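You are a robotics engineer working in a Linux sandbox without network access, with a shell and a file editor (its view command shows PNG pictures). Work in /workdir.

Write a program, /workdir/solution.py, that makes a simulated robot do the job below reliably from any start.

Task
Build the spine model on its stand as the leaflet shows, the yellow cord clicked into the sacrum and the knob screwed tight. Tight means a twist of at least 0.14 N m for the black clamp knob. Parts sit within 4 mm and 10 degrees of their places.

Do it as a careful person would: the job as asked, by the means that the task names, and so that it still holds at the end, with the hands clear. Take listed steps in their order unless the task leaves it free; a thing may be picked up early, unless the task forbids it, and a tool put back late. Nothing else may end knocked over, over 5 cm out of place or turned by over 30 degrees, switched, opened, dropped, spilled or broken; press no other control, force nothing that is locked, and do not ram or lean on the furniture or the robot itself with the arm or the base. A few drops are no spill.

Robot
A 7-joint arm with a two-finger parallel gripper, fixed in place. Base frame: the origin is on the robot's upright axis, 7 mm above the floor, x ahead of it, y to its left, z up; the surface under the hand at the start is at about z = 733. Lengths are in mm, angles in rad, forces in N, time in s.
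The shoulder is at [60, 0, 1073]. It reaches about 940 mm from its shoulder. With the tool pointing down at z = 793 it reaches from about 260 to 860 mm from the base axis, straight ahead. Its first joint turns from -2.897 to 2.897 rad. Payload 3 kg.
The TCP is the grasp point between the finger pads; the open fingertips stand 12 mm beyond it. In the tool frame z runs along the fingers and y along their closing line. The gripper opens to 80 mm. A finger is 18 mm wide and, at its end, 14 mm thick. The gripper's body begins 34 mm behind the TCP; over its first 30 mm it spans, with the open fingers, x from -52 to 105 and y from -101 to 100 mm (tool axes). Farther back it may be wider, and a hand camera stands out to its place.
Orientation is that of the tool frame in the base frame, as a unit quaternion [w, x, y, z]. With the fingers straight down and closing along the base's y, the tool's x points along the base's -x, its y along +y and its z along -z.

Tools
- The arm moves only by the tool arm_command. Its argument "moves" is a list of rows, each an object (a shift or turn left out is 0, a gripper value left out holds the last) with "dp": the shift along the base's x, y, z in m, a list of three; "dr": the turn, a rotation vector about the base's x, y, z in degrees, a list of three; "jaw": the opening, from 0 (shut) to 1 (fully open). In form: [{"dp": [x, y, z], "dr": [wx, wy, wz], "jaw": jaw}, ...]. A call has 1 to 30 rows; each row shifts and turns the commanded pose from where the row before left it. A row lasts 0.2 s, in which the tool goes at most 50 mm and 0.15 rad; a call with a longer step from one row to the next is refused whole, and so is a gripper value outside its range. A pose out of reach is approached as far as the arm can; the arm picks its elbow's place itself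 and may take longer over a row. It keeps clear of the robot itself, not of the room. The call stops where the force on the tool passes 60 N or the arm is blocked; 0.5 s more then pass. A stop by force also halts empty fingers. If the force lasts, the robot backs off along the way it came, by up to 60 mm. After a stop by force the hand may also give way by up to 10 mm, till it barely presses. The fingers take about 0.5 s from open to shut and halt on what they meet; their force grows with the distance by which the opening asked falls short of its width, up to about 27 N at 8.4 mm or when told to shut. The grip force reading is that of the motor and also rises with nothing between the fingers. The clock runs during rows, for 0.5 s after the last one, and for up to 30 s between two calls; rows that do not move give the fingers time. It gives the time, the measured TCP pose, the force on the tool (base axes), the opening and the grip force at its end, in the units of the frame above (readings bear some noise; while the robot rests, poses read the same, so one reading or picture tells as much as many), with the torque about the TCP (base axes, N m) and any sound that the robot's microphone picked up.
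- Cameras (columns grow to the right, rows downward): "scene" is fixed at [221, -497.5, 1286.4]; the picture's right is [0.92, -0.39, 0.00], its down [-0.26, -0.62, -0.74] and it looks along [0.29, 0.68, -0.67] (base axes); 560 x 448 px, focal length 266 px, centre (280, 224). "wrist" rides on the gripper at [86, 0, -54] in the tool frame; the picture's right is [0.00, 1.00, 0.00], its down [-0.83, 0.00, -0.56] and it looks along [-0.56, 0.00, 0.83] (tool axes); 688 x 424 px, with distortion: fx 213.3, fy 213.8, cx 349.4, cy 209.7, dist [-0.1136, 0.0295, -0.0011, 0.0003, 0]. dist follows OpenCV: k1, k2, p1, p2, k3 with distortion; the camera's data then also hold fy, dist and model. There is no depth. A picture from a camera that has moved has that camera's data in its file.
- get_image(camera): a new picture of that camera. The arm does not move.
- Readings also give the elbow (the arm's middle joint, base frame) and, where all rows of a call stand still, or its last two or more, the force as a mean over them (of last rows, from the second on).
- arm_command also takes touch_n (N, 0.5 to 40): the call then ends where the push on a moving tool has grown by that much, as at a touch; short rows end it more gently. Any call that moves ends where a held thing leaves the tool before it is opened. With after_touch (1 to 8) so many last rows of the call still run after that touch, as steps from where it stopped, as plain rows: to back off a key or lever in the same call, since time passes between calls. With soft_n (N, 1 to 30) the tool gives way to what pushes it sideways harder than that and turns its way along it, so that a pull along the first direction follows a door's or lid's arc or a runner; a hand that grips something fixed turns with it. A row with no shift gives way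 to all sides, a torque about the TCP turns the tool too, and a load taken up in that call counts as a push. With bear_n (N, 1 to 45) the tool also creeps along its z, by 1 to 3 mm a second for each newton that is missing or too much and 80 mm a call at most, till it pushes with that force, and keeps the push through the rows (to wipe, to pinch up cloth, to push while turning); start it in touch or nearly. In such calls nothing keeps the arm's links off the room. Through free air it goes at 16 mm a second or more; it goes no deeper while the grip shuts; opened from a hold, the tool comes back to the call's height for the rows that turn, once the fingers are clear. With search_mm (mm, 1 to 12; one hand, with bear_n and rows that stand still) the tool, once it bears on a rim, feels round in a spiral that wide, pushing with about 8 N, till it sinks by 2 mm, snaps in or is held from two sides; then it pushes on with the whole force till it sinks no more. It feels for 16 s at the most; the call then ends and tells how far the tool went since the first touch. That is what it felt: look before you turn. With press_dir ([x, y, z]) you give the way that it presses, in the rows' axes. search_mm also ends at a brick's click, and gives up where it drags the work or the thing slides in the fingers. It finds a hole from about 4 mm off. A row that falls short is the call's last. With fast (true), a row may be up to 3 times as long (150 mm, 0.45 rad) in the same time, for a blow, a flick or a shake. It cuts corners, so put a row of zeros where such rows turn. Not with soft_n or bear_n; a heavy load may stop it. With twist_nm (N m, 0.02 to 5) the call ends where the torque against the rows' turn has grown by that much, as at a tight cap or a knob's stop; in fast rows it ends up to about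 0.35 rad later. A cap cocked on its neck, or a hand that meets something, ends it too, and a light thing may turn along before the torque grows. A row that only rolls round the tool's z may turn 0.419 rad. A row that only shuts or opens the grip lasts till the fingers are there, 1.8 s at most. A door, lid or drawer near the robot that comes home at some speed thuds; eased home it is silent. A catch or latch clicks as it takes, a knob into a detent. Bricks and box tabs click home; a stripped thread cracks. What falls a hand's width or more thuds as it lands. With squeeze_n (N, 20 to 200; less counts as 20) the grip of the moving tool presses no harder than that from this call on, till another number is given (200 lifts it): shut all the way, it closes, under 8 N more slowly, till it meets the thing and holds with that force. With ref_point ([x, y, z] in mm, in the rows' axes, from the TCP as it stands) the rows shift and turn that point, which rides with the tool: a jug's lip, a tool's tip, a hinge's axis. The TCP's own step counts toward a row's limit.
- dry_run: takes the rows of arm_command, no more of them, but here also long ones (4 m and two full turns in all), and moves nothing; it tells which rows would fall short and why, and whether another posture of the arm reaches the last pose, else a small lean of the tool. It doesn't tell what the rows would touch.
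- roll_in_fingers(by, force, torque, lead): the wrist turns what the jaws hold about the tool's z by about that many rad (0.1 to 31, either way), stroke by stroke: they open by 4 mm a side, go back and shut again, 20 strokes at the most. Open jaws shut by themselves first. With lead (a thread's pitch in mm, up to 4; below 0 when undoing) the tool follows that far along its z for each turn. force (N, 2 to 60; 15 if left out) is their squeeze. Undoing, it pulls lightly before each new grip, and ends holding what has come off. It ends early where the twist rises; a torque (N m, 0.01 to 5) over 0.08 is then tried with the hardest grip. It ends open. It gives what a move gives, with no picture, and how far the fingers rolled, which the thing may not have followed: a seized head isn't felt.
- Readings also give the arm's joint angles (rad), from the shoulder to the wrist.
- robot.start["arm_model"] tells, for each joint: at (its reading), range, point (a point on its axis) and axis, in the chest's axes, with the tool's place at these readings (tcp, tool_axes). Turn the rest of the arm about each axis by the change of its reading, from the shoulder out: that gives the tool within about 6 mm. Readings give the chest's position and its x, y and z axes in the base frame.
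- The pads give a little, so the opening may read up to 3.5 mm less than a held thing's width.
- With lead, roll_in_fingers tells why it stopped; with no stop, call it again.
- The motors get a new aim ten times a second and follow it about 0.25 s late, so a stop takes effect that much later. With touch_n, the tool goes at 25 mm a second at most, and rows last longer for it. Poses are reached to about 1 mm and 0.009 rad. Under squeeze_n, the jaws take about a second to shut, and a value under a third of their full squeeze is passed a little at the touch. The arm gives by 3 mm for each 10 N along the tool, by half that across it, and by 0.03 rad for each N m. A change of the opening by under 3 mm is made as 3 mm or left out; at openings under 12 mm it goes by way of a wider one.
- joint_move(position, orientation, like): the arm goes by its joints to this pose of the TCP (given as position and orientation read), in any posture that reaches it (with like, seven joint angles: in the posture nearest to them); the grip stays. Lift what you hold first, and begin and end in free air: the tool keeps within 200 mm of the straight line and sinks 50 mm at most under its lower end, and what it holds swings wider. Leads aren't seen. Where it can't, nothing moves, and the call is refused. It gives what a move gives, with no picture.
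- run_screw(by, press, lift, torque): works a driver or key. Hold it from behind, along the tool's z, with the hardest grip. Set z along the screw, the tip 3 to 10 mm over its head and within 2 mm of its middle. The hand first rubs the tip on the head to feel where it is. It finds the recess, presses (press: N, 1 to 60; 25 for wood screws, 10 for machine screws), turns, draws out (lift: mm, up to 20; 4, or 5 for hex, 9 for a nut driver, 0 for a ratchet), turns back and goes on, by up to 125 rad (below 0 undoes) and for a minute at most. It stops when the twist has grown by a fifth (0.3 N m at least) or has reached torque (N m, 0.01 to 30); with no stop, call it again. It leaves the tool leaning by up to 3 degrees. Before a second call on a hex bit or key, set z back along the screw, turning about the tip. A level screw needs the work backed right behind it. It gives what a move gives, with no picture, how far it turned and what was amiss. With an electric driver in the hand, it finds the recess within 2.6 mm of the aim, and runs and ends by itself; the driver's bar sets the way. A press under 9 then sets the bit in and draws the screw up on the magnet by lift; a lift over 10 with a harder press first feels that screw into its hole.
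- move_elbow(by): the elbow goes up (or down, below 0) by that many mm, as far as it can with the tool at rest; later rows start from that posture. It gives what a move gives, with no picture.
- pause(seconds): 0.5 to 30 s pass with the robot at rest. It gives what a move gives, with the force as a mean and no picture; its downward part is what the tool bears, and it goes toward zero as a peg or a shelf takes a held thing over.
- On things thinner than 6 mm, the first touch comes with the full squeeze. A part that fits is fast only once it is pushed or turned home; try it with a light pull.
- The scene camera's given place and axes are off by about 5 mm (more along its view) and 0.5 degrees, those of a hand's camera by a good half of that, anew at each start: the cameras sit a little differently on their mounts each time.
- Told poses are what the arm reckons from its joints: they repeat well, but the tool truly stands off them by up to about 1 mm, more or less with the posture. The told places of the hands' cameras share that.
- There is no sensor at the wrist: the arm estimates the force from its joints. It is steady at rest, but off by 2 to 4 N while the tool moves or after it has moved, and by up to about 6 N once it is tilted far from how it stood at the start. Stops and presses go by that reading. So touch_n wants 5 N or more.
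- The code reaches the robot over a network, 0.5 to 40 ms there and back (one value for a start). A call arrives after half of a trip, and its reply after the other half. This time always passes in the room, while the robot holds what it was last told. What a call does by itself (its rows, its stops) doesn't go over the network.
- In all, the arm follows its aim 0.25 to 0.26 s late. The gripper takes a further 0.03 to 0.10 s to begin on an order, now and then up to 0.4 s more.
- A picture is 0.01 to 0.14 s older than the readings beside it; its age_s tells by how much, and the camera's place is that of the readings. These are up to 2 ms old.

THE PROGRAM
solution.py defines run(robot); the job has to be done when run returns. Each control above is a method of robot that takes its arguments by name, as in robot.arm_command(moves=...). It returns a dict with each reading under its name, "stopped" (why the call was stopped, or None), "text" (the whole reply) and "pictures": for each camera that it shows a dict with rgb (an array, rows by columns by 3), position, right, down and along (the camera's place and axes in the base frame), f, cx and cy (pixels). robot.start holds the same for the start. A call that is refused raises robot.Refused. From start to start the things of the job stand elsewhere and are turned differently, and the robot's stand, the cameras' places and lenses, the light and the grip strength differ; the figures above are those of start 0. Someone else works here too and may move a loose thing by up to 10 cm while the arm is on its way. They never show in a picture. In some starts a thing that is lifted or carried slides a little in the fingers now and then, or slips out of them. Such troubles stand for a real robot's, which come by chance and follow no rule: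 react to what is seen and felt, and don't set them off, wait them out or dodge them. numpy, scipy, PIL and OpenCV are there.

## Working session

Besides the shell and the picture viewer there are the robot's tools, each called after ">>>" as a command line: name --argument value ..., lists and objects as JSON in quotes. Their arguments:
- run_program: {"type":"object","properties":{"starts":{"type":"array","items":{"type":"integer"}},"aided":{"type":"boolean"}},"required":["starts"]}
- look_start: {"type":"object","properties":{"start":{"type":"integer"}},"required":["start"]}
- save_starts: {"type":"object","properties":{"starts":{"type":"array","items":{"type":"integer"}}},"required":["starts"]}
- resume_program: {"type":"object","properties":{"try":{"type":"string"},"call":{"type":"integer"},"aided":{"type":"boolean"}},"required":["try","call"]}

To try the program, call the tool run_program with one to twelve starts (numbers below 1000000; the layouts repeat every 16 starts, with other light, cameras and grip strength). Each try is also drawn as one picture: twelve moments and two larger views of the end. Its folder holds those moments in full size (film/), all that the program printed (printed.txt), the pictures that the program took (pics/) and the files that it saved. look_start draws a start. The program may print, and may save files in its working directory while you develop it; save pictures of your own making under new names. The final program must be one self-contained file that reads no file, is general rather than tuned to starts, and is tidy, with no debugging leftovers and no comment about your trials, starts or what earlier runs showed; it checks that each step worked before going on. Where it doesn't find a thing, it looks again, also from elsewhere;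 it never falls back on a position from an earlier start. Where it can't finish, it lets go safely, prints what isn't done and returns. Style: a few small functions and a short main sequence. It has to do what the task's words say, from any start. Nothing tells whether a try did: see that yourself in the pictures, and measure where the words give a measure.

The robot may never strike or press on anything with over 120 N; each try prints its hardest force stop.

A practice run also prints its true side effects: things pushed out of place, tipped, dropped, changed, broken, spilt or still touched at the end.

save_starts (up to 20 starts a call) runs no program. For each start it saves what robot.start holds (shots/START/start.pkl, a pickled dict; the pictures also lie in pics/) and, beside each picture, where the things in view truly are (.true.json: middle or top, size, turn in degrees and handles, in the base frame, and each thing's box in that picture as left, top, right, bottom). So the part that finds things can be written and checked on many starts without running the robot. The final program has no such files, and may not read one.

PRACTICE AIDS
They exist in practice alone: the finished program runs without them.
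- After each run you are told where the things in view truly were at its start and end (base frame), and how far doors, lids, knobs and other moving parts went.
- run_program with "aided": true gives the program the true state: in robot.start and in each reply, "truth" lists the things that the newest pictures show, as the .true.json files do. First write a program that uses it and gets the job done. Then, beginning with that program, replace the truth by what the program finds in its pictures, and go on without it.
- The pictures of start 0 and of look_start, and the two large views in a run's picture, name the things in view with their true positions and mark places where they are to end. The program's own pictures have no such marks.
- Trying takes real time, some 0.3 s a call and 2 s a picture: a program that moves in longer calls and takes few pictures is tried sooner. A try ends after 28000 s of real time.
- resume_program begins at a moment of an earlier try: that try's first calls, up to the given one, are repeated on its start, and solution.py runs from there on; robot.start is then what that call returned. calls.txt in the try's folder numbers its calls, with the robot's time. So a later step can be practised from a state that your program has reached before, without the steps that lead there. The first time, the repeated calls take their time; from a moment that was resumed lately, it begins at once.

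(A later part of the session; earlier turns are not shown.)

```bash
cd /workdir && cat src/j_fit.py main.py
```

```text
# ---------------------------------------------------------------- building

STROKE = 270        # the wrist's turn with one grip on the knob
FREE_STROKES = 5    # that the knob surely makes before it seats
# Mean twists (N m) over so many rough readings that show the knob to be past 0.14 N m.
TIGHT = ((3, 0.28), (12, 0.17))


def feed(arm, bench, hold, level, step=2.0, push=10, slack=3.0):
    """Lower the hand to a level; where the held part catches, try a little to each side in turn."""
    goal = shifted(arm.pose, UP * (level - arm.pose[2, 3]))
    mouth = hold.in_tool(UP * -bench.length(hold.part.name))
    axis, twists = place(goal, mouth), (0,) if hold.part.kind in TURNS else (3, -3, 0)
    for offset, twist in zip([*circle(6) * 0.9, *circle(12) * 1.9, *circle(15) * 3, 0], cycle(twists)):
        arm.shift(UP * (goal[2, 3] - arm.pose[2, 3]), step, touch_n=push)
        short = arm.pose[2, 3] - goal[2, 3]
        log('feed', hold.part.name, round(short, 1), arm.reply['force'], bool(arm.reply['stopped']))
        check_grip(arm, hold)
        if short < slack:
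            return
        arm.shift(UP * 3)
        arm.settle(upright(axis + offset + UP * (short + 3), twist) @ shifted(goal, -axis), mouth, rounds=2)
    raise Trouble(f"the {hold.part.name} did not go on")


def lean_to(arm, lean):
    """Lean the hand while the rod keeps the part upright, so that it turns between the pads."""
    angle = lean - lean_of(arm.pose)
    count = 1 + int(abs(angle) / 3)
    arm.send([{"dr": (arm.pose[:3, 1] * angle / count).tolist()}] * count,
             ref_point=(arm.pose[:3, 2] * PAD).tolist())


def thread(arm, bench, hold):
    """Put a part over the rod and guide it down to its seat."""
    seat, top = hold.to_goal.poses[0], hold.to_goal.poses[-4]
    feed(arm, bench, hold, top[2, 3])
    if seat is not top:
        if lean_of(top) > lean_of(seat) + 1:
            lean_to(arm, GUIDE_LEAN - 3)
            lean_to(arm, GUIDE_LEAN)    # coming back frees the part, which has cocked on the rod
        steps, ok = arm.chain.follow(arm.joints[None], np.array([hold.to_goal.poses[4::-1]]))
        log('model', ok, steps[0, -1], arm.chain.clearance(steps[0], bench.posts(), []).min())
        feed(arm, bench, hold, seat[2, 3], 5, 16, 5)
        log('real ', ok, arm.joints, 'gap', round(place(arm.pose, UP * PAD)[2] - place(hold.grip, UP * PAD)[2] - bench.height(hold.part.name) - bench.stack_top(), 1))
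    let_go(arm, hold)


def clicked(arm):
    return "snap" in arm.sounds or "click" in arm.sounds


def push_home(arm):
    """Push the held cord down till it is heard to click."""
    lowest = arm.pose[2, 3] - 26
    while not clicked(arm):
        if arm.reply["force"][2] > 50 or arm.pose[2, 3] < lowest:
            raise Trouble("the cord did not click in")
        arm.shift(UP * -3, 1)


def plug_cord(arm, bench, hold):
    level, arm.sounds = hold.to_goal.poses[0][2, 3], ""
    feed(arm, bench, hold, arm.pose[2, 3] - 15, 1.5, 8, 5)
    arm.shift(UP * (level + 4 - arm.pose[2, 3]), 2, touch_n=15)
    if hold.part.tilt:  # off the table it could only be taken by the very fingertips
        arm.jaws(hold.opening(4))
        arm.shift(unit(arm.pose[:3, 2] * [1, 1, 0]) * 7, 2)
        arm.jaws(0)
    push_home(arm)
    let_go(arm, hold)


def stand_turned_by(arm, bench):
    """Note the stand's yaw; returns how far it has turned clockwise since the last look."""
    before, (plate, share) = bench.stand.yaw, plate_seen(bench, [arm.picture()], -2)
    bench.stand.yaw = plate[3] if share > 0.3 else before
    return before - bench.stand.yaw


def tighten(arm, bench, twists):
    """Turn the knob on by a stroke in small steps; tells whether it came tight.

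    Then the twist stays over the idle one, stops the hand, or turns the stand though that is held down."""
    lowest = arm.pose[2, 3] - 3.5
    for _ in range(STROKE // 10):
        idle, stopped = np.median(twists), not arm.roll(10, 2.6, twist_nm=0.35)
        twists.append(idle + 0.4 if stand_turned_by(arm, bench) > 6 or stopped else arm.reply["moment"][2])
        log('tighten', int(stopped), round(twists[-1] - idle, 2), round(bench.stand.yaw, 1), round(arm.pose[2, 3] - lowest, 1), arm.reply['force'], knob_truth())
        if any(np.mean(twists[-count:]) > idle + twist for count, twist in TIGHT):
            return True
        if arm.pose[2, 3] < lowest:  # the fingers are sliding down the knob
            break
        if stopped:  # which has also ended the push
            arm.shift(UP * -7, 2.6)
    return False


def screw_down(arm, bench):
    """Run the knob down its thread stroke by stroke, bearing on it to keep the stand in place."""
    width, twists = 2 * OVAL["knob"][0] * bench.scale, []
    for stroke in range(18):
        arm.shift(UP * (bench.seat("knob").at[2] + 12 - arm.pose[2, 3]))
        arm.roll(np.degrees(arm.chain.low[6] + 0.35 - arm.joints[6]))
        arm.settle(hand_pose(bench.seat("knob").at, bearing(arm.pose[:3, 1]) - 90))
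        arm.jaws(0)
        if arm.opening < width - 6:
            raise Trouble("the knob is not on the rod")
        rest = arm.reply
        arm.shift(UP * -10, 2.6)
        twists += [rest["moment"][2], arm.reply["moment"][2]]
        if stroke < FREE_STROKES:
            arm.roll(STROKE)
        log('stroke', stroke, arm.reply['moment'][2], round(arm.pose[2, 3] - bench.seat("knob").at[2], 1), arm.reply['force'], arm.picture() and knob_truth())
        tight = stroke >= FREE_STROKES and tighten(arm, bench, twists)
        arm.shift(UP * np.clip((arm.reply["force"][2] - rest["force"][2]) / 2.6, 0, 10), 2.6)
        arm.jaws(width + 12)
        if tight:
            return
    raise Trouble("the knob did not come tight")


def screw_knob(arm, bench, hold):
    feed(arm, bench, hold, hold.to_goal.poses[0][2, 3], 1.5, 8, 5.5)
    let_go(arm, hold)
    screw_down(arm, bench)


def draw_back(arm, hold):
    """Take the hand off the stand the way it came, with the part if that is still held."""
    top, above = hold.to_goal.poses[-4], hold.to_goal.poses[-2]
    if not arm.load:
        arm.jaws(hold.opening(6))
    if abs(lean_of(arm.pose) - lean_of(top)) > 4:
        arm.shift(UP * (leaned(top, lean_of(arm.pose) - lean_of(top))[2, 3] - arm.pose[2, 3]), 5 if arm.load else 25)
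        lean_to(arm, lean_of(top))
    arm.shift(UP * (above[2, 3] - arm.pose[2, 3]), 5 if arm.load else 20)


def put_on(arm, bench, hold):
    """Bring the held part to the stand and fit it."""
    name = hold.part.name
    travel(arm, bench, hold.to_goal)
    check_grip(arm, hold)
    if abs(lean_of(arm.pose)) < 30:  # else the camera looks past the plate
        plate, share = plate_seen(bench, [arm.picture()])
        if share < 0.25 or apart(plate, bench.tip) > 15:
            raise Trouble("the stand has been moved")
    try:
        arm.settle(shifted(entry_pose(bench, name) @ hold.grip, UP * 5), hold.in_tool(UP * -bench.length(name)))
        {"cord": plug_cord, "knob": screw_knob}.get(name, thread)(arm, bench, hold)
        log('seated', name); arm.picture()
    finally:
        draw_back(arm, hold)


def fit(arm, bench, name):
    """Put a part on the stand; one that lies badly for that is first laid better."""
    for _ in range(6):
        hold = plan_next(arm, bench, find(arm, bench, name))
        try:
            pick_up(arm, bench, hold)
            if not hold.goal:
                return put_on(arm, bench, hold)
            put_down(arm, bench, hold)
            bench.tried = []
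        finally:
            if arm.load:
                put_back(arm, bench, hold)
    raise Trouble(f"the {name} does not come to lie well")


# ---------------------------------------------------------------- checking and correcting

def way_down(arm, bench, grasps, opening):
    """The way straight down along the rod to the first of these grasps that is in reach, or None."""
    for grasp in grasps:
        heights = np.linspace(0, bench.tip[2] + 60 - grasp[2, 3], 6)
        way = way_to(arm.chain, bench, [shifted(grasp, UP * up) for up in heights], bench.posts(), opening)
        if way:
            return way
    return None


@contextmanager
def reaching_down(arm, bench, way, opening):
    """Feel down a way with open fingers; when the work there is done, open them and rise again."""
    if not way:
        raise Trouble("the hand does not get at the stand")
    arm.jaws(opening)
    travel(arm, bench, way)
    arm.settle(way.poses[-2], within=0.8)
    try:
        if not arm.line(way.poses[0], 5, touch_n=12):
            raise Trouble("the hand met something on its way down")
        arm.settle(way.poses[0])
        yield
    finally:
        arm.jaws(opening)
        arm.shift(UP * (way.poses[-2][2, 3] - arm.pose[2, 3]), 20)


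def straighten(arm, bench, part, askew):
    """Lift the top disc or vertebra a little and turn it back, as far as the hand gets round the rod."""
    def grasp(yaw, lean):
        return part.pose @ grip_at(UP * (0.8 if part.kind == "disc" else -9), yaw, lean)

    opening = 2 * OVAL[part.name][0] * bench.scale + 16
    for angle in np.clip(askew, [-50, -20], [50, 20]):
        way = way_down(arm, bench, (
            grasp(yaw + angle * share, lean) for share in (0.5, 1, 0)
            for yaw, lean in ((90, 0), (90, GUIDE_LEAN - 8), (90, GUIDE_LEAN), (-90, FLAT_LEAN))
            if way_down(arm, bench, [grasp(yaw + angle * (share - 1), lean)], opening)), opening)
        if way:
            break
    with reaching_down(arm, bench, way, opening):
        arm.jaws(0)
        arm.shift(UP * 3)
        arm.line(upright(bench.tip, -angle) @ shifted(arm.pose, -bench.tip), 3, 0.03)


def askew_by(bench, pictures, part):
    """How far the top disc or vertebra is turned from its place; a disc stands out only by its tint."""
    for picture in pictures if part.kind == "disc" else ():
        red, green, blue = bench.balanced(picture)
        tint = blue - np.maximum(red, green) if part.name == "grey disc" else red - 1.3 * green
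        full = np.percentile(picture.sample(tint, [part.at + circle(24) * 10])[0], 75)
        picture.rgb = np.dstack([np.clip(tint / max(full, 1), 0, 0.8) * 60] * 3)
    model = oval_model(part.name, 8 * (part.kind == "disc"))
    values = best_fit(pictures, model, ([*part.at, part.yaw + yaw, bench.scale] for yaw in range(-90, 90, 5)))
    values, share = fit_outline(pictures, model, values, [0, 1, 3, 4], (2, 1, 1))
    log('askew', part.name, round(values[3] - part.yaw, 1), round(share, 2), values[:2] - part.at[:2])
    return values[3] - part.yaw if share > 0.3 else 0


def find_socket(bench, pictures):
    guess = place(bench.stand.pose, np.array([0, CORD_OFFSET, HEIGHT["sacrum"]]) * bench.scale)
    holes = [find_hole(picture, guess, 4, 5.6 * bench.scale) for picture in pictures]
    log('socket', guess, holes)
    return np.mean([hole for hole in holes if hole is not None] or [guess], 0)


def inspect(arm, bench, name):
    """Whether a part is seen in its place on the stand; one that sits askew is turned straight."""
    for allowed in (5, 6, 7, 8, 9, 180):
        log('inspect', name)
        views = check_stand(arm, bench)
        part = bench.seat(name)
        pictures = [view.without(bench.model_posts(), part.at[2]) for view in views]
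        if not shows(bench, pictures, part):
            return False
        if name == "sacrum":
            bench.socket_offset = place(np.linalg.inv(bench.stand.pose), find_socket(bench, views))
        askew = askew_by(bench, pictures, part) if part.kind in ("disc", "vertebra") else 0
        if abs(askew) < allowed:
            break
        try:
            straighten(arm, bench, part, askew)
        except Trouble as trouble:
            print(f"The {name} was not straightened: {trouble}.")
    if abs(askew) > 10:
        print(f"Not done: the {name} sits {abs(askew):.0f} degrees askew.")
    return True


def fasten(arm, bench, name):
    """Finish with a cord or a knob that has been left in its place but may not be fast."""
    top, azimuth = bench.seat(name).at, bearing(bench.tip - arm.chain.shoulder)
    if name == "knob":
        grasps = (hand_pose(top + UP * 12, azimuth + yaw) for yaw in (0, 90, -90))
        with reaching_down(arm, bench, way_down(arm, bench, grasps, 42), 42):
            screw_down(arm, bench)
    elif name == "cord" and not clicked(arm):
        grasps = (grip_at(top - UP * 15, bench.stand.yaw + yaw, lean) for lean in LEANS for yaw in (90, -90))
        with reaching_down(arm, bench, way_down(arm, bench, grasps, 60), 60):
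            arm.jaws(0)
            push_home(arm)


def can_guide(arm, bench, shift):
    """Whether, with the stand shifted, the hand can guide the lowest bones nearly home."""
    shift = shift + 6 * unit((bench.tip - arm.chain.shoulder) * [1, 1, 0])

    def reaches(name, built):
        then = replace(bench, built=built, loose=[part for part in bench.loose if part.name not in built],
                       stand=replace(bench.stand, at=bench.stand.at + shift), tip=bench.tip + shift)
        point, yaws, *_ = GRIPS[kind_of(name)][0]
        return any(way_to(arm.chain, then, path, then.posts(), 70)
                   for lean, yaw in product(FITTING_LEANS[kind_of(name)], yaws)
                   for path in paths_to_seat(then, name, grip_at(np.multiply(point, bench.scale), yaw, lean))[3:4])

    return reaches("sacrum", []) and reaches("L5", ORDER[:3])


def draw_stand_in(arm, bench):
    """Slide a stand that is too far off a little nearer, by the foot of its rod."""
    def is_free(shift):
        return all(apart(part.at, place(bench.stand.pose, (x, y, 0)) + shift) > radius + 34
                   for part in bench.loose for x, y, radius, _ in POSTS["stand"])

    inward = bearing(arm.chain.shoulder - bench.tip)
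    shifts = [turn("z", inward + aside) @ [by, 0, 0] for by in (20, 35, 47, 65) for aside in (0, 20, -20)]
    shift = next((shift for shift in [0 * UP, *filter(is_free, shifts)] if can_guide(arm, bench, shift)), 0 * UP)
    grasps = [grip_at(bench.stand.at + UP * 60, inward + yaw, GUIDE_LEAN) for yaw in (120, -120, 90, -90, 180)]
    log('DRAW', shift)
    way = shift.any() and way_down(arm, bench, grasps, 40)
    if way:
        with reaching_down(arm, bench, way, 40):
            arm.jaws(0)
            arm.shift(shift, 3)
        bench.stand.at, bench.tip = bench.stand.at + shift, bench.tip + shift
        check_stand(arm, bench)


def do_step(arm, bench, name):
    """Do one step of the leaflet; after any trouble, look at everything again and try anew."""
    bench.tried = []
    for attempt in range(10):
        save(arm, bench)
        try:
            if attempt and inspect(arm, bench, name):
                return fasten(arm, bench, name)
            if attempt:
                search(arm, bench)
            fit(arm, bench, name)
            if not inspect(arm, bench, name):
                raise Trouble(f"the {name} is not seen in its place")
            return
        except Trouble as trouble:
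            print(f"Trying again: {trouble}.")
            log('TROUBLE', trouble)
    raise Trouble(f"the {name} could not be fitted")


def run(robot):
    arm, done = Arm(robot), []
    try:
        bench = prepare(arm)
        done = bench.built
        for name in ORDER:
            do_step(arm, bench, name)
            done.append(name)
        rise(arm, bench)
        print("The spine model is built.")
    except (Trouble, robot.Refused) as trouble:
        print(f"Stopped: {trouble}. Not done: {', '.join(ORDER[len(done):]) or 'raising the hand'}.")
```

```bash
cd /workdir && cat src/a_head.py src/e_bench.py
```

```text
"""Build the spine model: sacrum, cord, six discs and six vertebrae in turn, then the knob.

Lengths are in mm and angles in degrees (joint angles in rad). Poses are 4 x 4 matrices.
A part's frame sits in the middle of its top face, on its rod hole, with y toward the cord.
Sizes are those of the nominal kit; the kit's scale and the table's height are measured.
"""
from collections import Counter
from contextlib import contextmanager
from copy import copy
from dataclasses import dataclass, field, replace
from itertools import combinations, cycle, product

import cv2
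import numpy as np
from scipy import ndimage
from scipy.optimize import least_squares
from scipy.spatial.transform import Rotation

# The leaflet's steps 2 to 16.
ORDER = ["sacrum", "cord", "grey disc", "L5", "red disc", "L4", "grey disc", "L3",
         "grey disc", "L2", "grey disc", "L1", "grey disc", "T12", "knob"]
HEIGHT = {"sacrum": 50.0, "cord": 242.0, "disc": 10.0, "vertebra": 26.0, "knob": 18.0, "stand": 16.0}
COLOUR = {"grey disc": "grey", "red disc": "red", "cord": "yellow", "knob": "dark"}  # all else is bone
OVAL = {"grey disc": (22.7, 15.9), "red disc": (22.7, 15.9), "sacrum": (28.0, 18.5),
        "L5": (27.1, 18.0), "L4": (25.8, 17.4), "L3": (24.5, 17.0), "L2": (23.2, 16.6),
        "L1": (21.9, 16.3), "T12": (20.6, 16.0), "vertebra": (25.0, 17.0), "knob": (13.7, 13.7),
        "cord": (5.0, 5.0)}
# The vertebrae's tips as log colours against the bone: red, orange, green, blue, purple, black.
VERTEBRAE = {"L5": (0.85, 0.1), "L4": (0.48, -0.5), "L3": (-0.65, -0.35), "L2": (-0.5, 0.63),
             "L1": (0.26, 0.73), "T12": (-0.07, 0.16)}
ROD_HEIGHT, ROD_RADIUS = 294.0, 3.0
CORD_LENGTH, CORD_RADIUS, CORD_OFFSET, SOCKET_DEPTH = 230.0, 5.0, 28.0, 28.0
UP = np.array([0.0, 0.0, 1.0])


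class Trouble(Exception):
    """A step did not work out."""


# ---------------------------------------------------------------- geometry

def turn(axis, degrees):
    return Rotation.from_euler(axis, degrees, degrees=True).as_matrix()


def pose_of(position, rotation):
    pose = np.eye(4)
    pose[:3, :3], pose[:3, 3] = rotation, position
    return pose


def upright(position, yaw):
    return pose_of(position, turn("z", yaw))


def hand_pose(position, yaw, lean=0.0):
    """Fingers down, the camera looking toward yaw; a positive lean raises the camera."""
    return pose_of(position, turn("z", yaw) @ turn("y", 180 + lean))


def shifted(pose, shift):
    return pose_of(pose[:3, 3] + shift, pose[:3, :3])


def place(pose, points):
    return np.asarray(points, float) @ pose[:3, :3].T + pose[:3, 3]


def bearing(vector):
    return np.degrees(np.arctan2(vector[1], vector[0]))


def wrap(angle, period=360.0):
    return (angle + period / 2) % period - period / 2


def unit(vectors):
    return vectors / np.maximum(np.linalg.norm(vectors, axis=-1, keepdims=True), 1e-9)


def apart(a, b):
    """Horizontal distance."""
    return float(np.hypot(a[0] - b[0], a[1] - b[1]))


def circle(count):
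    angles = np.arange(count) * 2 * np.pi / count
    return np.stack([np.cos(angles), np.sin(angles), 0 * angles], -1)


def difference(start, goal):
    """Shift and rotation vector from one pose to another, also for stacks of poses."""
    rotation = goal[..., :3, :3] @ np.swapaxes(start[..., :3, :3], -1, -2)
    return goal[..., :3, 3] - start[..., :3, 3], Rotation.from_matrix(rotation).as_rotvec()


def poses_between(start, goal, count):
    shift, twist = difference(start, goal)
    return np.array([pose_of(start[:3, 3] + shift * t,
                             Rotation.from_rotvec(twist * t).as_matrix() @ start[:3, :3])
                     for t in np.linspace(0, 1, count)])


# ---------------------------------------------------------------- what is on the table

@dataclass(eq=False)
class Part:
    name: str
    at: np.ndarray
    yaw: float = 0.0
    tilt: float = 0.0  # about its x: -90 or 90 on its side, -180 upside down, any other if it leans

    @property
    def kind(self):
        return kind_of(self.name)

    @property
    def posture(self):
        return self.kind, "leaning" if self.tilt % 90 else self.tilt

    @property
    def pose(self):
        return pose_of(self.at, turn("z", self.yaw) @ turn("x", self.tilt))


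def kind_of(name):
    return "vertebra" if name in VERTEBRAE else name.split()[-1]


# Upright posts (x, y, radius, top) that cover a part, in its own frame.
POSTS = {"disc": [(-8, 0, 17, 0), (8, 0, 17, 0)], "knob": [(0, 0, 15, 0)],
         "vertebra": [(-9, 0, 19, 0), (9, 0, 19, 0), (-32, 31, 10, -3), (32, 31, 10, -3),
                      (-16, 36, 5, 5), (16, 36, 5, 5), (0, 28, 22, -3), (0, 53, 9, -3)],
         "sacrum": [(0, 10, 33, 0), (-35, 9, 18, 0), (35, 9, 18, 0)],
         "cord": [(0, 0, 7, 0), (0, 0, 12, -190), (0, 0, 48, -228)],
         "stand": [(x, y, 26, 0) for x in range(-50, 51, 25) for y in range(-35, 56, 30)]}
# Balls (x, y, z, radius) that cover a part, in its own frame.
BODY = {"disc": [(x, 0, -5, 17) for x in (-8, 8)], "knob": [(0, 0, -9, 16)],
        "vertebra": [(x, y, -12, 22) for x, y in ((-9, 0), (9, 0), (-24, 30), (24, 30), (0, 42))],
        "sacrum": [(x, 10, -25, 33) for x in (-24, 0, 24)],
        "cord": [(0, 0, -z, 8) for z in range(0, 231, 10)]}
# For a part on its side: its tilt, and how high its middle is.
LYING = {"vertebra": (90, 18), "sacrum": (-90, 28), "knob": (-90, 14)}


def gap_between(posts, others):
    return (np.linalg.norm(posts[:, None, :2] - others[:, :2], axis=-1) - posts[:, 2:3] - others[:, 2]).min()


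@dataclass(eq=False)
class Bench:
    """All that is known about the table."""
    colour: np.ndarray
    z: float
    scale: float = 1.0
    outline: np.ndarray = None                  # of the table's open top
    fixed: list = field(default_factory=list)   # posts for the leaflet, the walls and the cord's holder
    loose: list = field(default_factory=list)   # parts that lie about
    built: list = field(default_factory=list)   # names of the parts on the stand
    tried: list = field(default_factory=list)   # the tool's poses where it has gone for a part in vain
    stand: Part = None                          # its frame is at the rod's foot
    tip: np.ndarray = None                      # of the rod
    rod_offset: tuple = (0, 0)                  # from where the plate's outline puts the rod
    socket_offset: np.ndarray = None            # of the cord's socket, in the stand's frame

    @property
    def socket(self):
        return place(self.stand.pose, self.socket_offset)

    def balanced(self, picture):
        """A picture's red, green and blue, scaled so that the table is grey."""
        return (picture.rgb / np.exp([self.colour[0], 0, self.colour[1]])).transpose(2, 0, 1)

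    def height(self, name):
        return HEIGHT[kind_of(name)] * self.scale

    def length(self, name):
        return CORD_LENGTH * self.scale if name == "cord" else self.height(name)

    def stack_top(self):
        return self.stand.at[2] + sum(self.height(name) for name in self.built if name != "cord")

    def seat(self, name):
        """The next part as it is to sit on the stand."""
        if name == "cord":
            return Part(name, self.socket + UP * (CORD_LENGTH - SOCKET_DEPTH) * self.scale)
        return Part(name, np.append(self.tip[:2], self.stack_top() + self.height(name)), self.stand.yaw)

    def inside(self, point):
        """How far a point is within the table's open top."""
        return cv2.pointPolygonTest(self.outline, (float(point[0]), float(point[1])), True)

    def missing(self):
        """The kinds of which fewer parts are known than are still needed."""
        return Counter(map(kind_of, ORDER[len(self.built):])) - Counter(part.kind for part in self.loose)

    def middle(self, part):
        return place(part.pose, (0, 11 * self.scale * (part.name == "sacrum"), -self.length(part.name) / 2))

    def centred(self, name, middle, yaw, tilt):
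        return Part(name, middle - self.middle(Part(name, 0 * UP, yaw, tilt)), yaw, tilt)

    def ground(self, point):
        """The point under the given one on the table, or on the stand's plate."""
        x, y, _ = place(np.linalg.inv(self.stand.pose), point) / self.scale
        return np.append(point[:2], self.stand.at[2] if abs(x) < 75 and abs(y - 10) < 70 else self.z)

    def posts_of(self, part, shape=None):
        shape = np.array(BODY[part.kind] if part.tilt else shape or POSTS[part.kind]) * self.scale
        if part.tilt:
            return np.insert(place(part.pose, shape[:, :3]) + UP * shape[:, 3:], 2, shape[:, 3], axis=1)
        return np.insert(place(part.pose, shape[:, [0, 1, 3]]), 2, shape[:, 2], axis=1)

    def model_posts(self):
        stack = (self.stack_top() - self.stand.at[2]) / self.scale
        model = [(0, 0, ROD_RADIUS, ROD_HEIGHT - HEIGHT["stand"])]
        if self.built:
            model += [(x, y, r, HEIGHT["sacrum"]) for x, y, r, _ in POSTS["sacrum"]]
        if "cord" in self.built:
            model.append((0, CORD_OFFSET, CORD_RADIUS, 252))
        if "L5" in self.built:
            model += [(x, y, r, stack + top) for x, y, r, top in POSTS["vertebra"]]
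        return self.posts_of(self.stand, model)

    def posts(self, without=None):
        return np.vstack([*self.fixed, self.model_posts(),
                          *(self.posts_of(part) for part in [self.stand, *self.loose] if part is not without)])

    def propped(self, part):
        """Whether a part is so close to something else that it may lean on it."""
        return gap_between(self.posts_of(part), self.posts(without=part)) < 0


def shows(bench, pictures, part, roughly=False):
    """Whether a part's colour, if in the hand's shadow, is seen where it should be; roughly, any but the table's."""
    points = np.outer(range(10, 180, 5), -UP) if part.name == "cord" else circle(24) * 10 - UP * 0.8 * bench.length(part.name)
    votes = 0
    for picture in pictures:
        mask = colour_mask(picture, bench.colour, COLOUR.get(part.name, "bone"), 0.2 if part.name == "sacrum" else 0.6)
        if roughly:
            mask |= ~colour_mask(picture, bench.colour, "table") | colour_mask(picture, bench.colour, "dark")
        values, seen = picture.sample(mask * 1.0, [place(part.pose, points)])
        votes += (values - 0.45)[seen].sum()
    log('shows', part.name, round(votes, 1))
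    return votes >= 0


def top_mask(bench, pictures, grid, name):
    return grid.merge(pictures, [colour_mask(p, bench.colour, name) for p in pictures]) > 0.5


def map_table(bench, pictures, grid):
    """Find the table's outline, and fence off the leaflet and what lies beyond the far edges."""
    bare = ndimage.binary_opening(top_mask(bench, pictures, grid, "table"), iterations=2)
    top = largest(ndimage.binary_fill_holes(ndimage.binary_closing(bare, iterations=4)))
    gap = 45 / grid.step
    top |= ndimage.distance_transform_edt(ndimage.distance_transform_edt(~top) < gap) > gap
    contours, _ = cv2.findContours(top.astype(np.uint8), cv2.RETR_EXTERNAL, cv2.CHAIN_APPROX_NONE)
    columns, rows = max(contours, key=len)[:, 0].T
    bench.outline = grid.points[rows, columns, :2].astype(np.float32)
    corners = cv2.boxPoints(cv2.minAreaRect(bench.outline))
    middle, far = corners.mean(0), 2e4
    bench.fixed = leaflet_posts(bench, corners)
    for edge in (corners + np.roll(corners, 1, axis=0)) / 2:
        outward = unit(edge - middle)
        if outward @ edge > 0:
            bench.fixed.append((*(edge + outward * (far + 15)), far, bench.z + far))


def leaflet_posts(bench, corners):
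    """The leaflet cuts a notch into the table's outline and leans back from its front edge."""
    notch = np.array([point for point in bench.outline
                      if cv2.pointPolygonTest(corners, point.tolist(), True) > 50])
    if len(notch) < 60:
        raise Trouble("the leaflet is not to be seen")
    best = []
    for yaw in bearing(notch.mean(0)) + np.arange(-50, 51):
        local = notch @ turn("z", yaw)[:2, :2]
        near = np.abs(local[:, 0, None] - local[::5, 0]) < 4
        edge = local[near[:, near.sum(0).argmax()]]
        if len(edge) > len(best):
            best, axes = edge, turn("z", yaw)[:2, :2]
    front, ends = np.median(best[:, 0]), (best[:, 1].min() + 15, best[:, 1].max() - 15)
    return [(*axes @ (front + 22 + back, side), 25, bench.z + min(1.85 * (back + 15), 270))
            for back in range(0, 141, 20) for side in np.linspace(*ends, 13)]


def spot_parts(bench, pictures, centre, half):
    """Rough places of the discs and bones in a square of the table; a large bone may be of either kind."""
    def spot(name, level, areas, shaded=False):
        grid = Grid([centre[0], centre[1], bench.z + level], half, 2.0)
        mask = top_mask(bench, pictures, grid, COLOUR.get(name, "bone"))
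        if shaded:
            mask = ndimage.binary_dilation(mask, iterations=5) & ~top_mask(bench, pictures, grid, "table")
        return [Part(name, bench.ground(at) + UP * bench.height(name)) for at, radius, area in blobs(grid, mask)
                if 12 < radius / bench.scale < 36 and areas[0] < area / bench.scale ** 2 < areas[1]
                and bench.inside(at) > 8 and apart(at, bench.tip) > 30]

    found = ([] if bench.built else spot("sacrum", 38, (2200, 7000))) + spot("vertebra", 24, (700, 4500))
    standing = [part for part in spot("vertebra", 24, (700, 2500), shaded=True)
                if bench.inside(part.at) > 40 and all(apart(part.at, other.at) > 65 for other in [bench.stand, *found])]
    return found + spot("grey disc", 9, (500, 2600)) + spot("red disc", 9, (500, 2600)) + standing


def views_of(pictures, point, margin=25, steepness=0.45):
    """The pictures that show a point and what is round it, the steepest view first."""
    def steep(picture):
        return unit(picture.camera[:3, 3] - point)[2]
    return sorted((p for p in pictures if steep(p) > steepness
                   and p.sample(p.grey, [point + circle(8) * margin])[1].all()), key=steep, reverse=True)


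def locate(bench, picture, part, reach=8.0, strict=True):
    """The exact pose of a part that lies flat near where it is believed to be, or None."""
    scale = bench.scale
    if part.kind == "knob":
        values, share = fit_outline([picture], oval_model("knob"), [*part.at, 0, scale], [0, 1], (6, 3, 1.5))
        log('knob', share)
        return Part(part.name, values[:3], part.yaw) if share > 0.6 else None
    if part.kind == "sacrum":
        return locate_sacrum(bench, picture, part, reach)
    hole = find_hole(picture, part.at, reach, 3.7 * scale)
    if hole is None:
        return None
    fits = []
    for name in VERTEBRAE if part.kind == "vertebra" else [part.name]:
        start = best_fit([picture], oval_model(name), ([*hole, yaw, scale] for yaw in range(0, 180, 6)))
        fits.append((outline_score([picture], oval_model(name), start), name, start))
    _, name, start = max(fits)
    values, share = fit_outline([picture], oval_model(name), start, [0, 1, 3, 4], (2.0, 1.0))
    if share < 0.45 or abs(values[4] / scale - 1) > 0.12 or apart(values, hole) > 3:
        if strict:
            return None
        values = start
    found = Part(name, (values[:3] + hole) / 2, values[3])
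    return tell_vertebra(bench, picture, found, values[4]) if part.kind == "vertebra" else found


def patch_mean(bench, picture, image, pose, xs, ys, z=0):
    return picture.sample(image, place(pose, np.array([list(product(xs, ys, [z]))]) * bench.scale))[0][0].mean(0)


def tell_vertebra(bench, picture, part, size):
    """Turn a vertebra's frame toward its arch, and name it by its width and its tip's colour."""
    def mean_over(image, yaw, *patch):
        return patch_mean(bench, picture, image, upright(part.at, yaw), *patch)

    bone = colour_mask(picture, bench.colour, "bone").astype(np.float32)
    yaw = max((part.yaw, part.yaw + 180), key=lambda y: mean_over(bone, y, (-13, 13), range(22, 37), -6))
    tip = (mean_over(picture.colour, yaw, (-1, 0, 1), range(42, 50), -8)
           - mean_over(picture.colour, yaw, (-13, 13), range(-5, 6)))[:2]
    seen = np.append(tip, OVAL[part.name][0] * size / bench.scale + 0.2)
    doubts = 0.12, 0.25, np.linalg.norm(picture.camera[:3, 3] - part.at) / 300
    name = min(VERTEBRAE, key=lambda n: np.linalg.norm((seen - (*VERTEBRAE[n], OVAL[n][0])) / doubts))
    return Part(name, part.at, yaw)


def locate_sacrum(bench, picture, part, reach):
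    """The sacrum by its wings and its two holes, of which the cord's socket is the wider."""
    scale = bench.scale
    first = find_hole(picture, part.at, reach + 8, 4.2 * scale)
    if first is None:
        return None
    round_it = (first + circle(72) * CORD_OFFSET * scale)[:, None]
    inner, outer = (picture.sample(picture.grey, round_it + circle(12) * r * scale)[0] for r in (3, 9))
    second = find_hole(picture, round_it[np.argmax(outer.min(1) - inner.max(1)), 0], 3, 4.6 * scale)
    if second is None:
        return None
    socket, hole = sorted((first, second), key=lambda at: np.divide(*(
        picture.sample(picture.grey, [at + circle(24) * r * scale])[0].mean() for r in (4.6, 9))))
    socket, hole = find_hole(picture, socket, 2, 5.6 * scale), find_hole(picture, hole, 2, 3.7 * scale)
    if socket is None or hole is None or abs(apart(socket, hole) / scale - CORD_OFFSET) > 3.5:
        return None
    found, bare = Part(part.name, hole, bearing(socket - hole) - 90), colour_mask(picture, bench.colour, "table") * 1.0
    wings = [patch_mean(bench, picture, bare, found.pose, (33 * side, 37 * side), (8, 11, 14), -15) for side in (-1, 1)]
    return found if max(wings) < 0.4 else None


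def locate_flat_cord(bench, picture, near):
    """The cord where it lies flat, by its silhouette from above, or None; its top is the tapered end."""
    def bluntness(direction):
        depth = (points @ direction).max() - points @ direction
        return (depth < 5).sum() / (depth < 35).sum()

    grid = Grid([*near[:2], bench.z + CORD_RADIUS * bench.scale], 270, 0.7)
    red, _, blue = bench.balanced(picture)
    tint = picture.sample(red - blue, grid.points)[0]
    mask = ndimage.binary_dilation(top_mask(bench, [picture], grid, "yellow"), iterations=3)
    mask &= tint > 0.6 * ndimage.maximum_filter(tint * mask, 31)
    if mask.sum() < 1000:
        return None
    points = grid.points[largest(mask)]
    axis = np.linalg.eigh(np.cov(points.T))[1][:, 2]
    along = (points - points.mean(0)) @ axis
    log('lying cord', np.ptp(along) - bench.length("cord"), bluntness(axis) / bluntness(-axis))
    if abs(np.ptp(along) - bench.length("cord")) > 8:
        return None
    middle = points.mean(0) + axis * (along.min() + along.max()) / 2
    return bench.centred("cord", middle, bearing(min(axis, -axis, key=bluntness)) - 90, -90)


def locate_lying(bench, picture, part):
    """A part on its side, by its silhouette from above, or None.

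    At its top the sacrum is wider, a vertebra narrower, and the knob is ribbed."""
    length, (tilt, height) = bench.length(part.name), LYING[part.kind]
    grid = Grid(bench.ground(part.at) + UP * height * bench.scale, length + 40, 0.7)
    mask = top_mask(bench, [picture], grid, COLOUR.get(part.name, "bone")) & ~top_mask(bench, [picture], grid, "table")
    mask = ndimage.binary_opening(ndimage.binary_closing(mask, iterations=4), iterations=2)
    if not mask.any():
        return None
    mask &= largest(ndimage.distance_transform_edt(~mask) < (30 if part.kind == "vertebra" else 1))
    points, thickness = grid.points[mask], ndimage.distance_transform_edt(mask)[mask]
    reach = points @ circle(720).T
    narrowest, flattest = np.argmin(np.ptp(reach, axis=0)), np.argmax((reach > reach.max(0) - 2).sum(0))
    yaw = (flattest if part.kind == "vertebra" else narrowest) / 2 + 90
    x, y, _ = (points @ turn("z", yaw)).T
    weights = np.full(len(x), 1 if part.name == "sacrum" else -1)
    if part.name == "knob":
        left, right = picture.sample(picture.grey, [points + turn("z", yaw)[:, 0] * side for side in (-1, 1)])[0]
        weights = np.abs(left - right) * (np.abs(x - x.mean()) < 9) * (np.abs(y - y.mean()) < length / 2 - 1.5)
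    end = 20 if part.name == "sacrum" else 7
    log('lying', part.name, np.ptp(y) - length, np.ptp(x), weights[y < y.min() + end].sum(), weights[y > y.max() - end].sum())
    if weights[y < y.min() + end].sum() > weights[y > y.max() - end].sum():
        x, y, yaw = -x, -y, yaw + 180
    if not -8 < np.ptp(y) - length < (6 if part.name == "knob" else 19):
        return None
    middle = [np.average(x, weights=thickness ** 8), (y.min() + y.max()) / 2, points[0, 2]]
    if part.kind == "vertebra" and np.diff(np.sort(x[np.abs(y - middle[1]) < 2.5])).max(initial=0) > 8:
        middle = [(x.min() + x.max()) / 2, middle[1], middle[2] + 25]  # its coloured tip is up: take it by that
    return bench.centred(part.name, turn("z", yaw) @ middle, yaw + 90 + tilt, tilt)


def upside_down(bench, picture, part):
    """Whether a vertebra shows no lettering, the sacrum no notches by its socket, or the knob its bore."""
    def mean_over(xs, ys, image=picture.grey):
        return patch_mean(bench, picture, image, part.pose, xs, ys)

    if part.kind == "vertebra":
        log('letters', mean_over(range(-6, 7), range(-13, -7)) / mean_over((-12, 12), range(-8, 0)))
        return mean_over(range(-6, 7), range(-13, -7)) > 0.92 * mean_over((-12, 12), range(-8, 0))
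    if part.kind == "sacrum":
        unlike_face = np.linalg.norm(picture.colour - mean_over((-12, 12), (0, 8), picture.colour), axis=-1)
        log('notch', mean_over((-16, -14, 14, 16), (19, 20, 21), unlike_face))
        return mean_over((-16, -14, 14, 16), (19, 20, 21), unlike_face) < 0.25
    log('bore', mean_over((-1, 1), (-1, 1)) / mean_over((-6, 6), (-6, 6)))
    return part.kind == "knob" and abs(np.log(mean_over((-1, 1), (-1, 1)) / mean_over((-6, 6), (-6, 6)))) > 0.25


def examine(bench, picture, part, propped):
    """The pose of a part, however it lies, in a picture from straight above it; or None."""
    if part.name == "cord":
        return locate_flat_cord(bench, picture, part.at)
    found = locate(bench, picture, part, 12)
    if found and upside_down(bench, picture, found):
        return Part(found.name, found.at - UP * bench.height(found.name), found.yaw + 180, -180)
    if not found and part.kind in LYING:
        found = locate_lying(bench, picture, part)
    return found or locate(bench, picture, part, 12, strict=not propped)


def locate_in(bench, pictures, part, reach=8.0):
    for picture in views_of(pictures, part.at)[:3]:
        found = locate(bench, picture, part, reach)
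        if found:
            return found
    return None


def find_stand(bench, pictures, centre, half, free):
    """Fit the plate, the largest island on the table; its label tells which way it faces."""
    grid = Grid([centre[0], centre[1], bench.z + 12], half, 3.0)
    islands = [(radius, at) for at, radius, _ in blobs(grid, ~top_mask(bench, pictures, grid, "table"))
               if 52 < radius < 95 and bench.inside(at) > 50]
    if not islands:
        raise Trouble("the stand is not to be seen")
    middle = np.append(max(islands, key=lambda island: island[0])[1][:2], bench.z + bench.height("stand"))
    views, model = views_of(pictures, middle, 20), plate_model()
    label = np.array([[(x, y, 0) for x in range(54, 66, 2) for y in range(-25, 46, 3)]])

    def values_at(yaw, scale):
        return np.array([*place(upright(middle, yaw), [0, -10 * scale, 0]), yaw, scale])

    def lettering(values):
        points = place(upright(values[:3], values[3]), label * values[4])
        return sum((np.abs(np.diff(grey)) * seen[:, 1:]).mean()
                   for grey, seen in (view.sample(view.grey, points) for view in views[:3]))

    if not views:
        raise Trouble("the stand is not to be seen")
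    scales = (0.92, 0.96, 1.0, 1.04, 1.08) if 4 in free else (bench.scale,)
    values = best_fit(views[:1], model, (values_at(yaw, s) for yaw in range(0, 180, 5) for s in scales))
    values = max((values_at(values[3] + quarter, values[4]) for quarter in (0, 90, 180, 270)), key=lettering)
    values, share = fit_outline(views, model, values, free, (12, 6, 3, 2))
    if share < 0.4:
        raise Trouble("the stand's plate could not be measured")
    return values


def best_on_table(bench, grid, scores, least, name):
    """The named part at the best score on the table, or None."""
    for index in np.argsort(scores, axis=None)[::-1][:(scores > least).sum()]:
        at = grid.points.reshape(-1, 3)[index]
        if bench.inside(at) > 15:
            return Part(name, np.append(at[:2], bench.z + bench.height(name)))
    return None


def find_knob(bench, pictures, centre, half):
    grid = Grid([centre[0], centre[1], bench.z + 12], half, 2.0)
    dark, bare = (grid.merge(pictures, [colour_mask(p, bench.colour, name) for p in pictures])
                  for name in ("dark", "table"))
    scores = grid.ring_mean(dark, 0, 12) * grid.ring_mean(bare * (1 - dark), 20, 28)
    return best_on_table(bench, grid, scores, 0.55, "knob")


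def yellow_points(bench, pictures):
    """Points over the table that nearly all views agree to be yellow."""
    masks = [colour_mask(picture, bench.colour, "yellow") for picture in pictures]
    levels, rows = bench.z + np.arange(0, 260, 2.5), [[[0, 0, 0]] * 104]
    for picture, mask in zip(pictures, masks):
        eye = picture.camera[:3, 3]
        rows += [eye + np.outer(levels - eye[2], ray / ray[2]) for ray in picture.rays(mask) if ray[2] < -0.3]
    points, votes, against = np.array(rows), 0, 0
    for picture, mask in zip(pictures, masks):
        yellow, seen = picture.sample(ndimage.binary_dilation(mask) * 1.0, points)
        votes = votes + seen * yellow
        against = against + seen * (1 - yellow) * (np.linalg.norm(points - picture.camera[:3, 3], axis=-1) < 700)
    points = points[(votes > 2.5) & (against < votes / 3.5)]
    return points[[bench.inside(point) > -15 for point in points]]


def find_cord(bench, pictures):
    """The cord, upright in its holder or however it has fallen, as the longest yellow line; or None."""
    points, length = yellow_points(bench, pictures), bench.length("cord")

    def near_line(ends):
        return points[np.linalg.norm(np.cross(points - ends[0], unit(ends[1] - ends[0])), axis=1) < 12]

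    def cover(ends):
        return len(np.unique(near_line(ends) @ unit(ends[1] - ends[0]) // 20)) * len(near_line(ends))

    if len(points) < 30:
        return None
    line = near_line(max(combinations(points[::len(points) // 24], 2), key=cover))
    for _ in range(3):
        middle, axis = line.mean(0), np.linalg.eigh(np.cov(line.T))[1][:, 2]
        line = near_line((middle, middle + axis))
        line = line[np.abs((line - middle) @ axis) < 0.7 * length]
    ends = np.percentile((line - middle) @ axis, (0.5, 99.5))
    middle, tilt = middle + axis * ends.mean(), -np.degrees(np.arccos(axis[2]))
    log('line', len(points), len(line), np.ptp(ends), middle, tilt)
    if np.ptp(ends) < 0.45 * length:
        return None
    if abs(axis[2]) > 0.99:
        return Part("cord", np.append(middle[:2], bench.z + bench.height("cord")))
    return bench.centred("cord", middle, bearing(axis) - 90, tilt)
```

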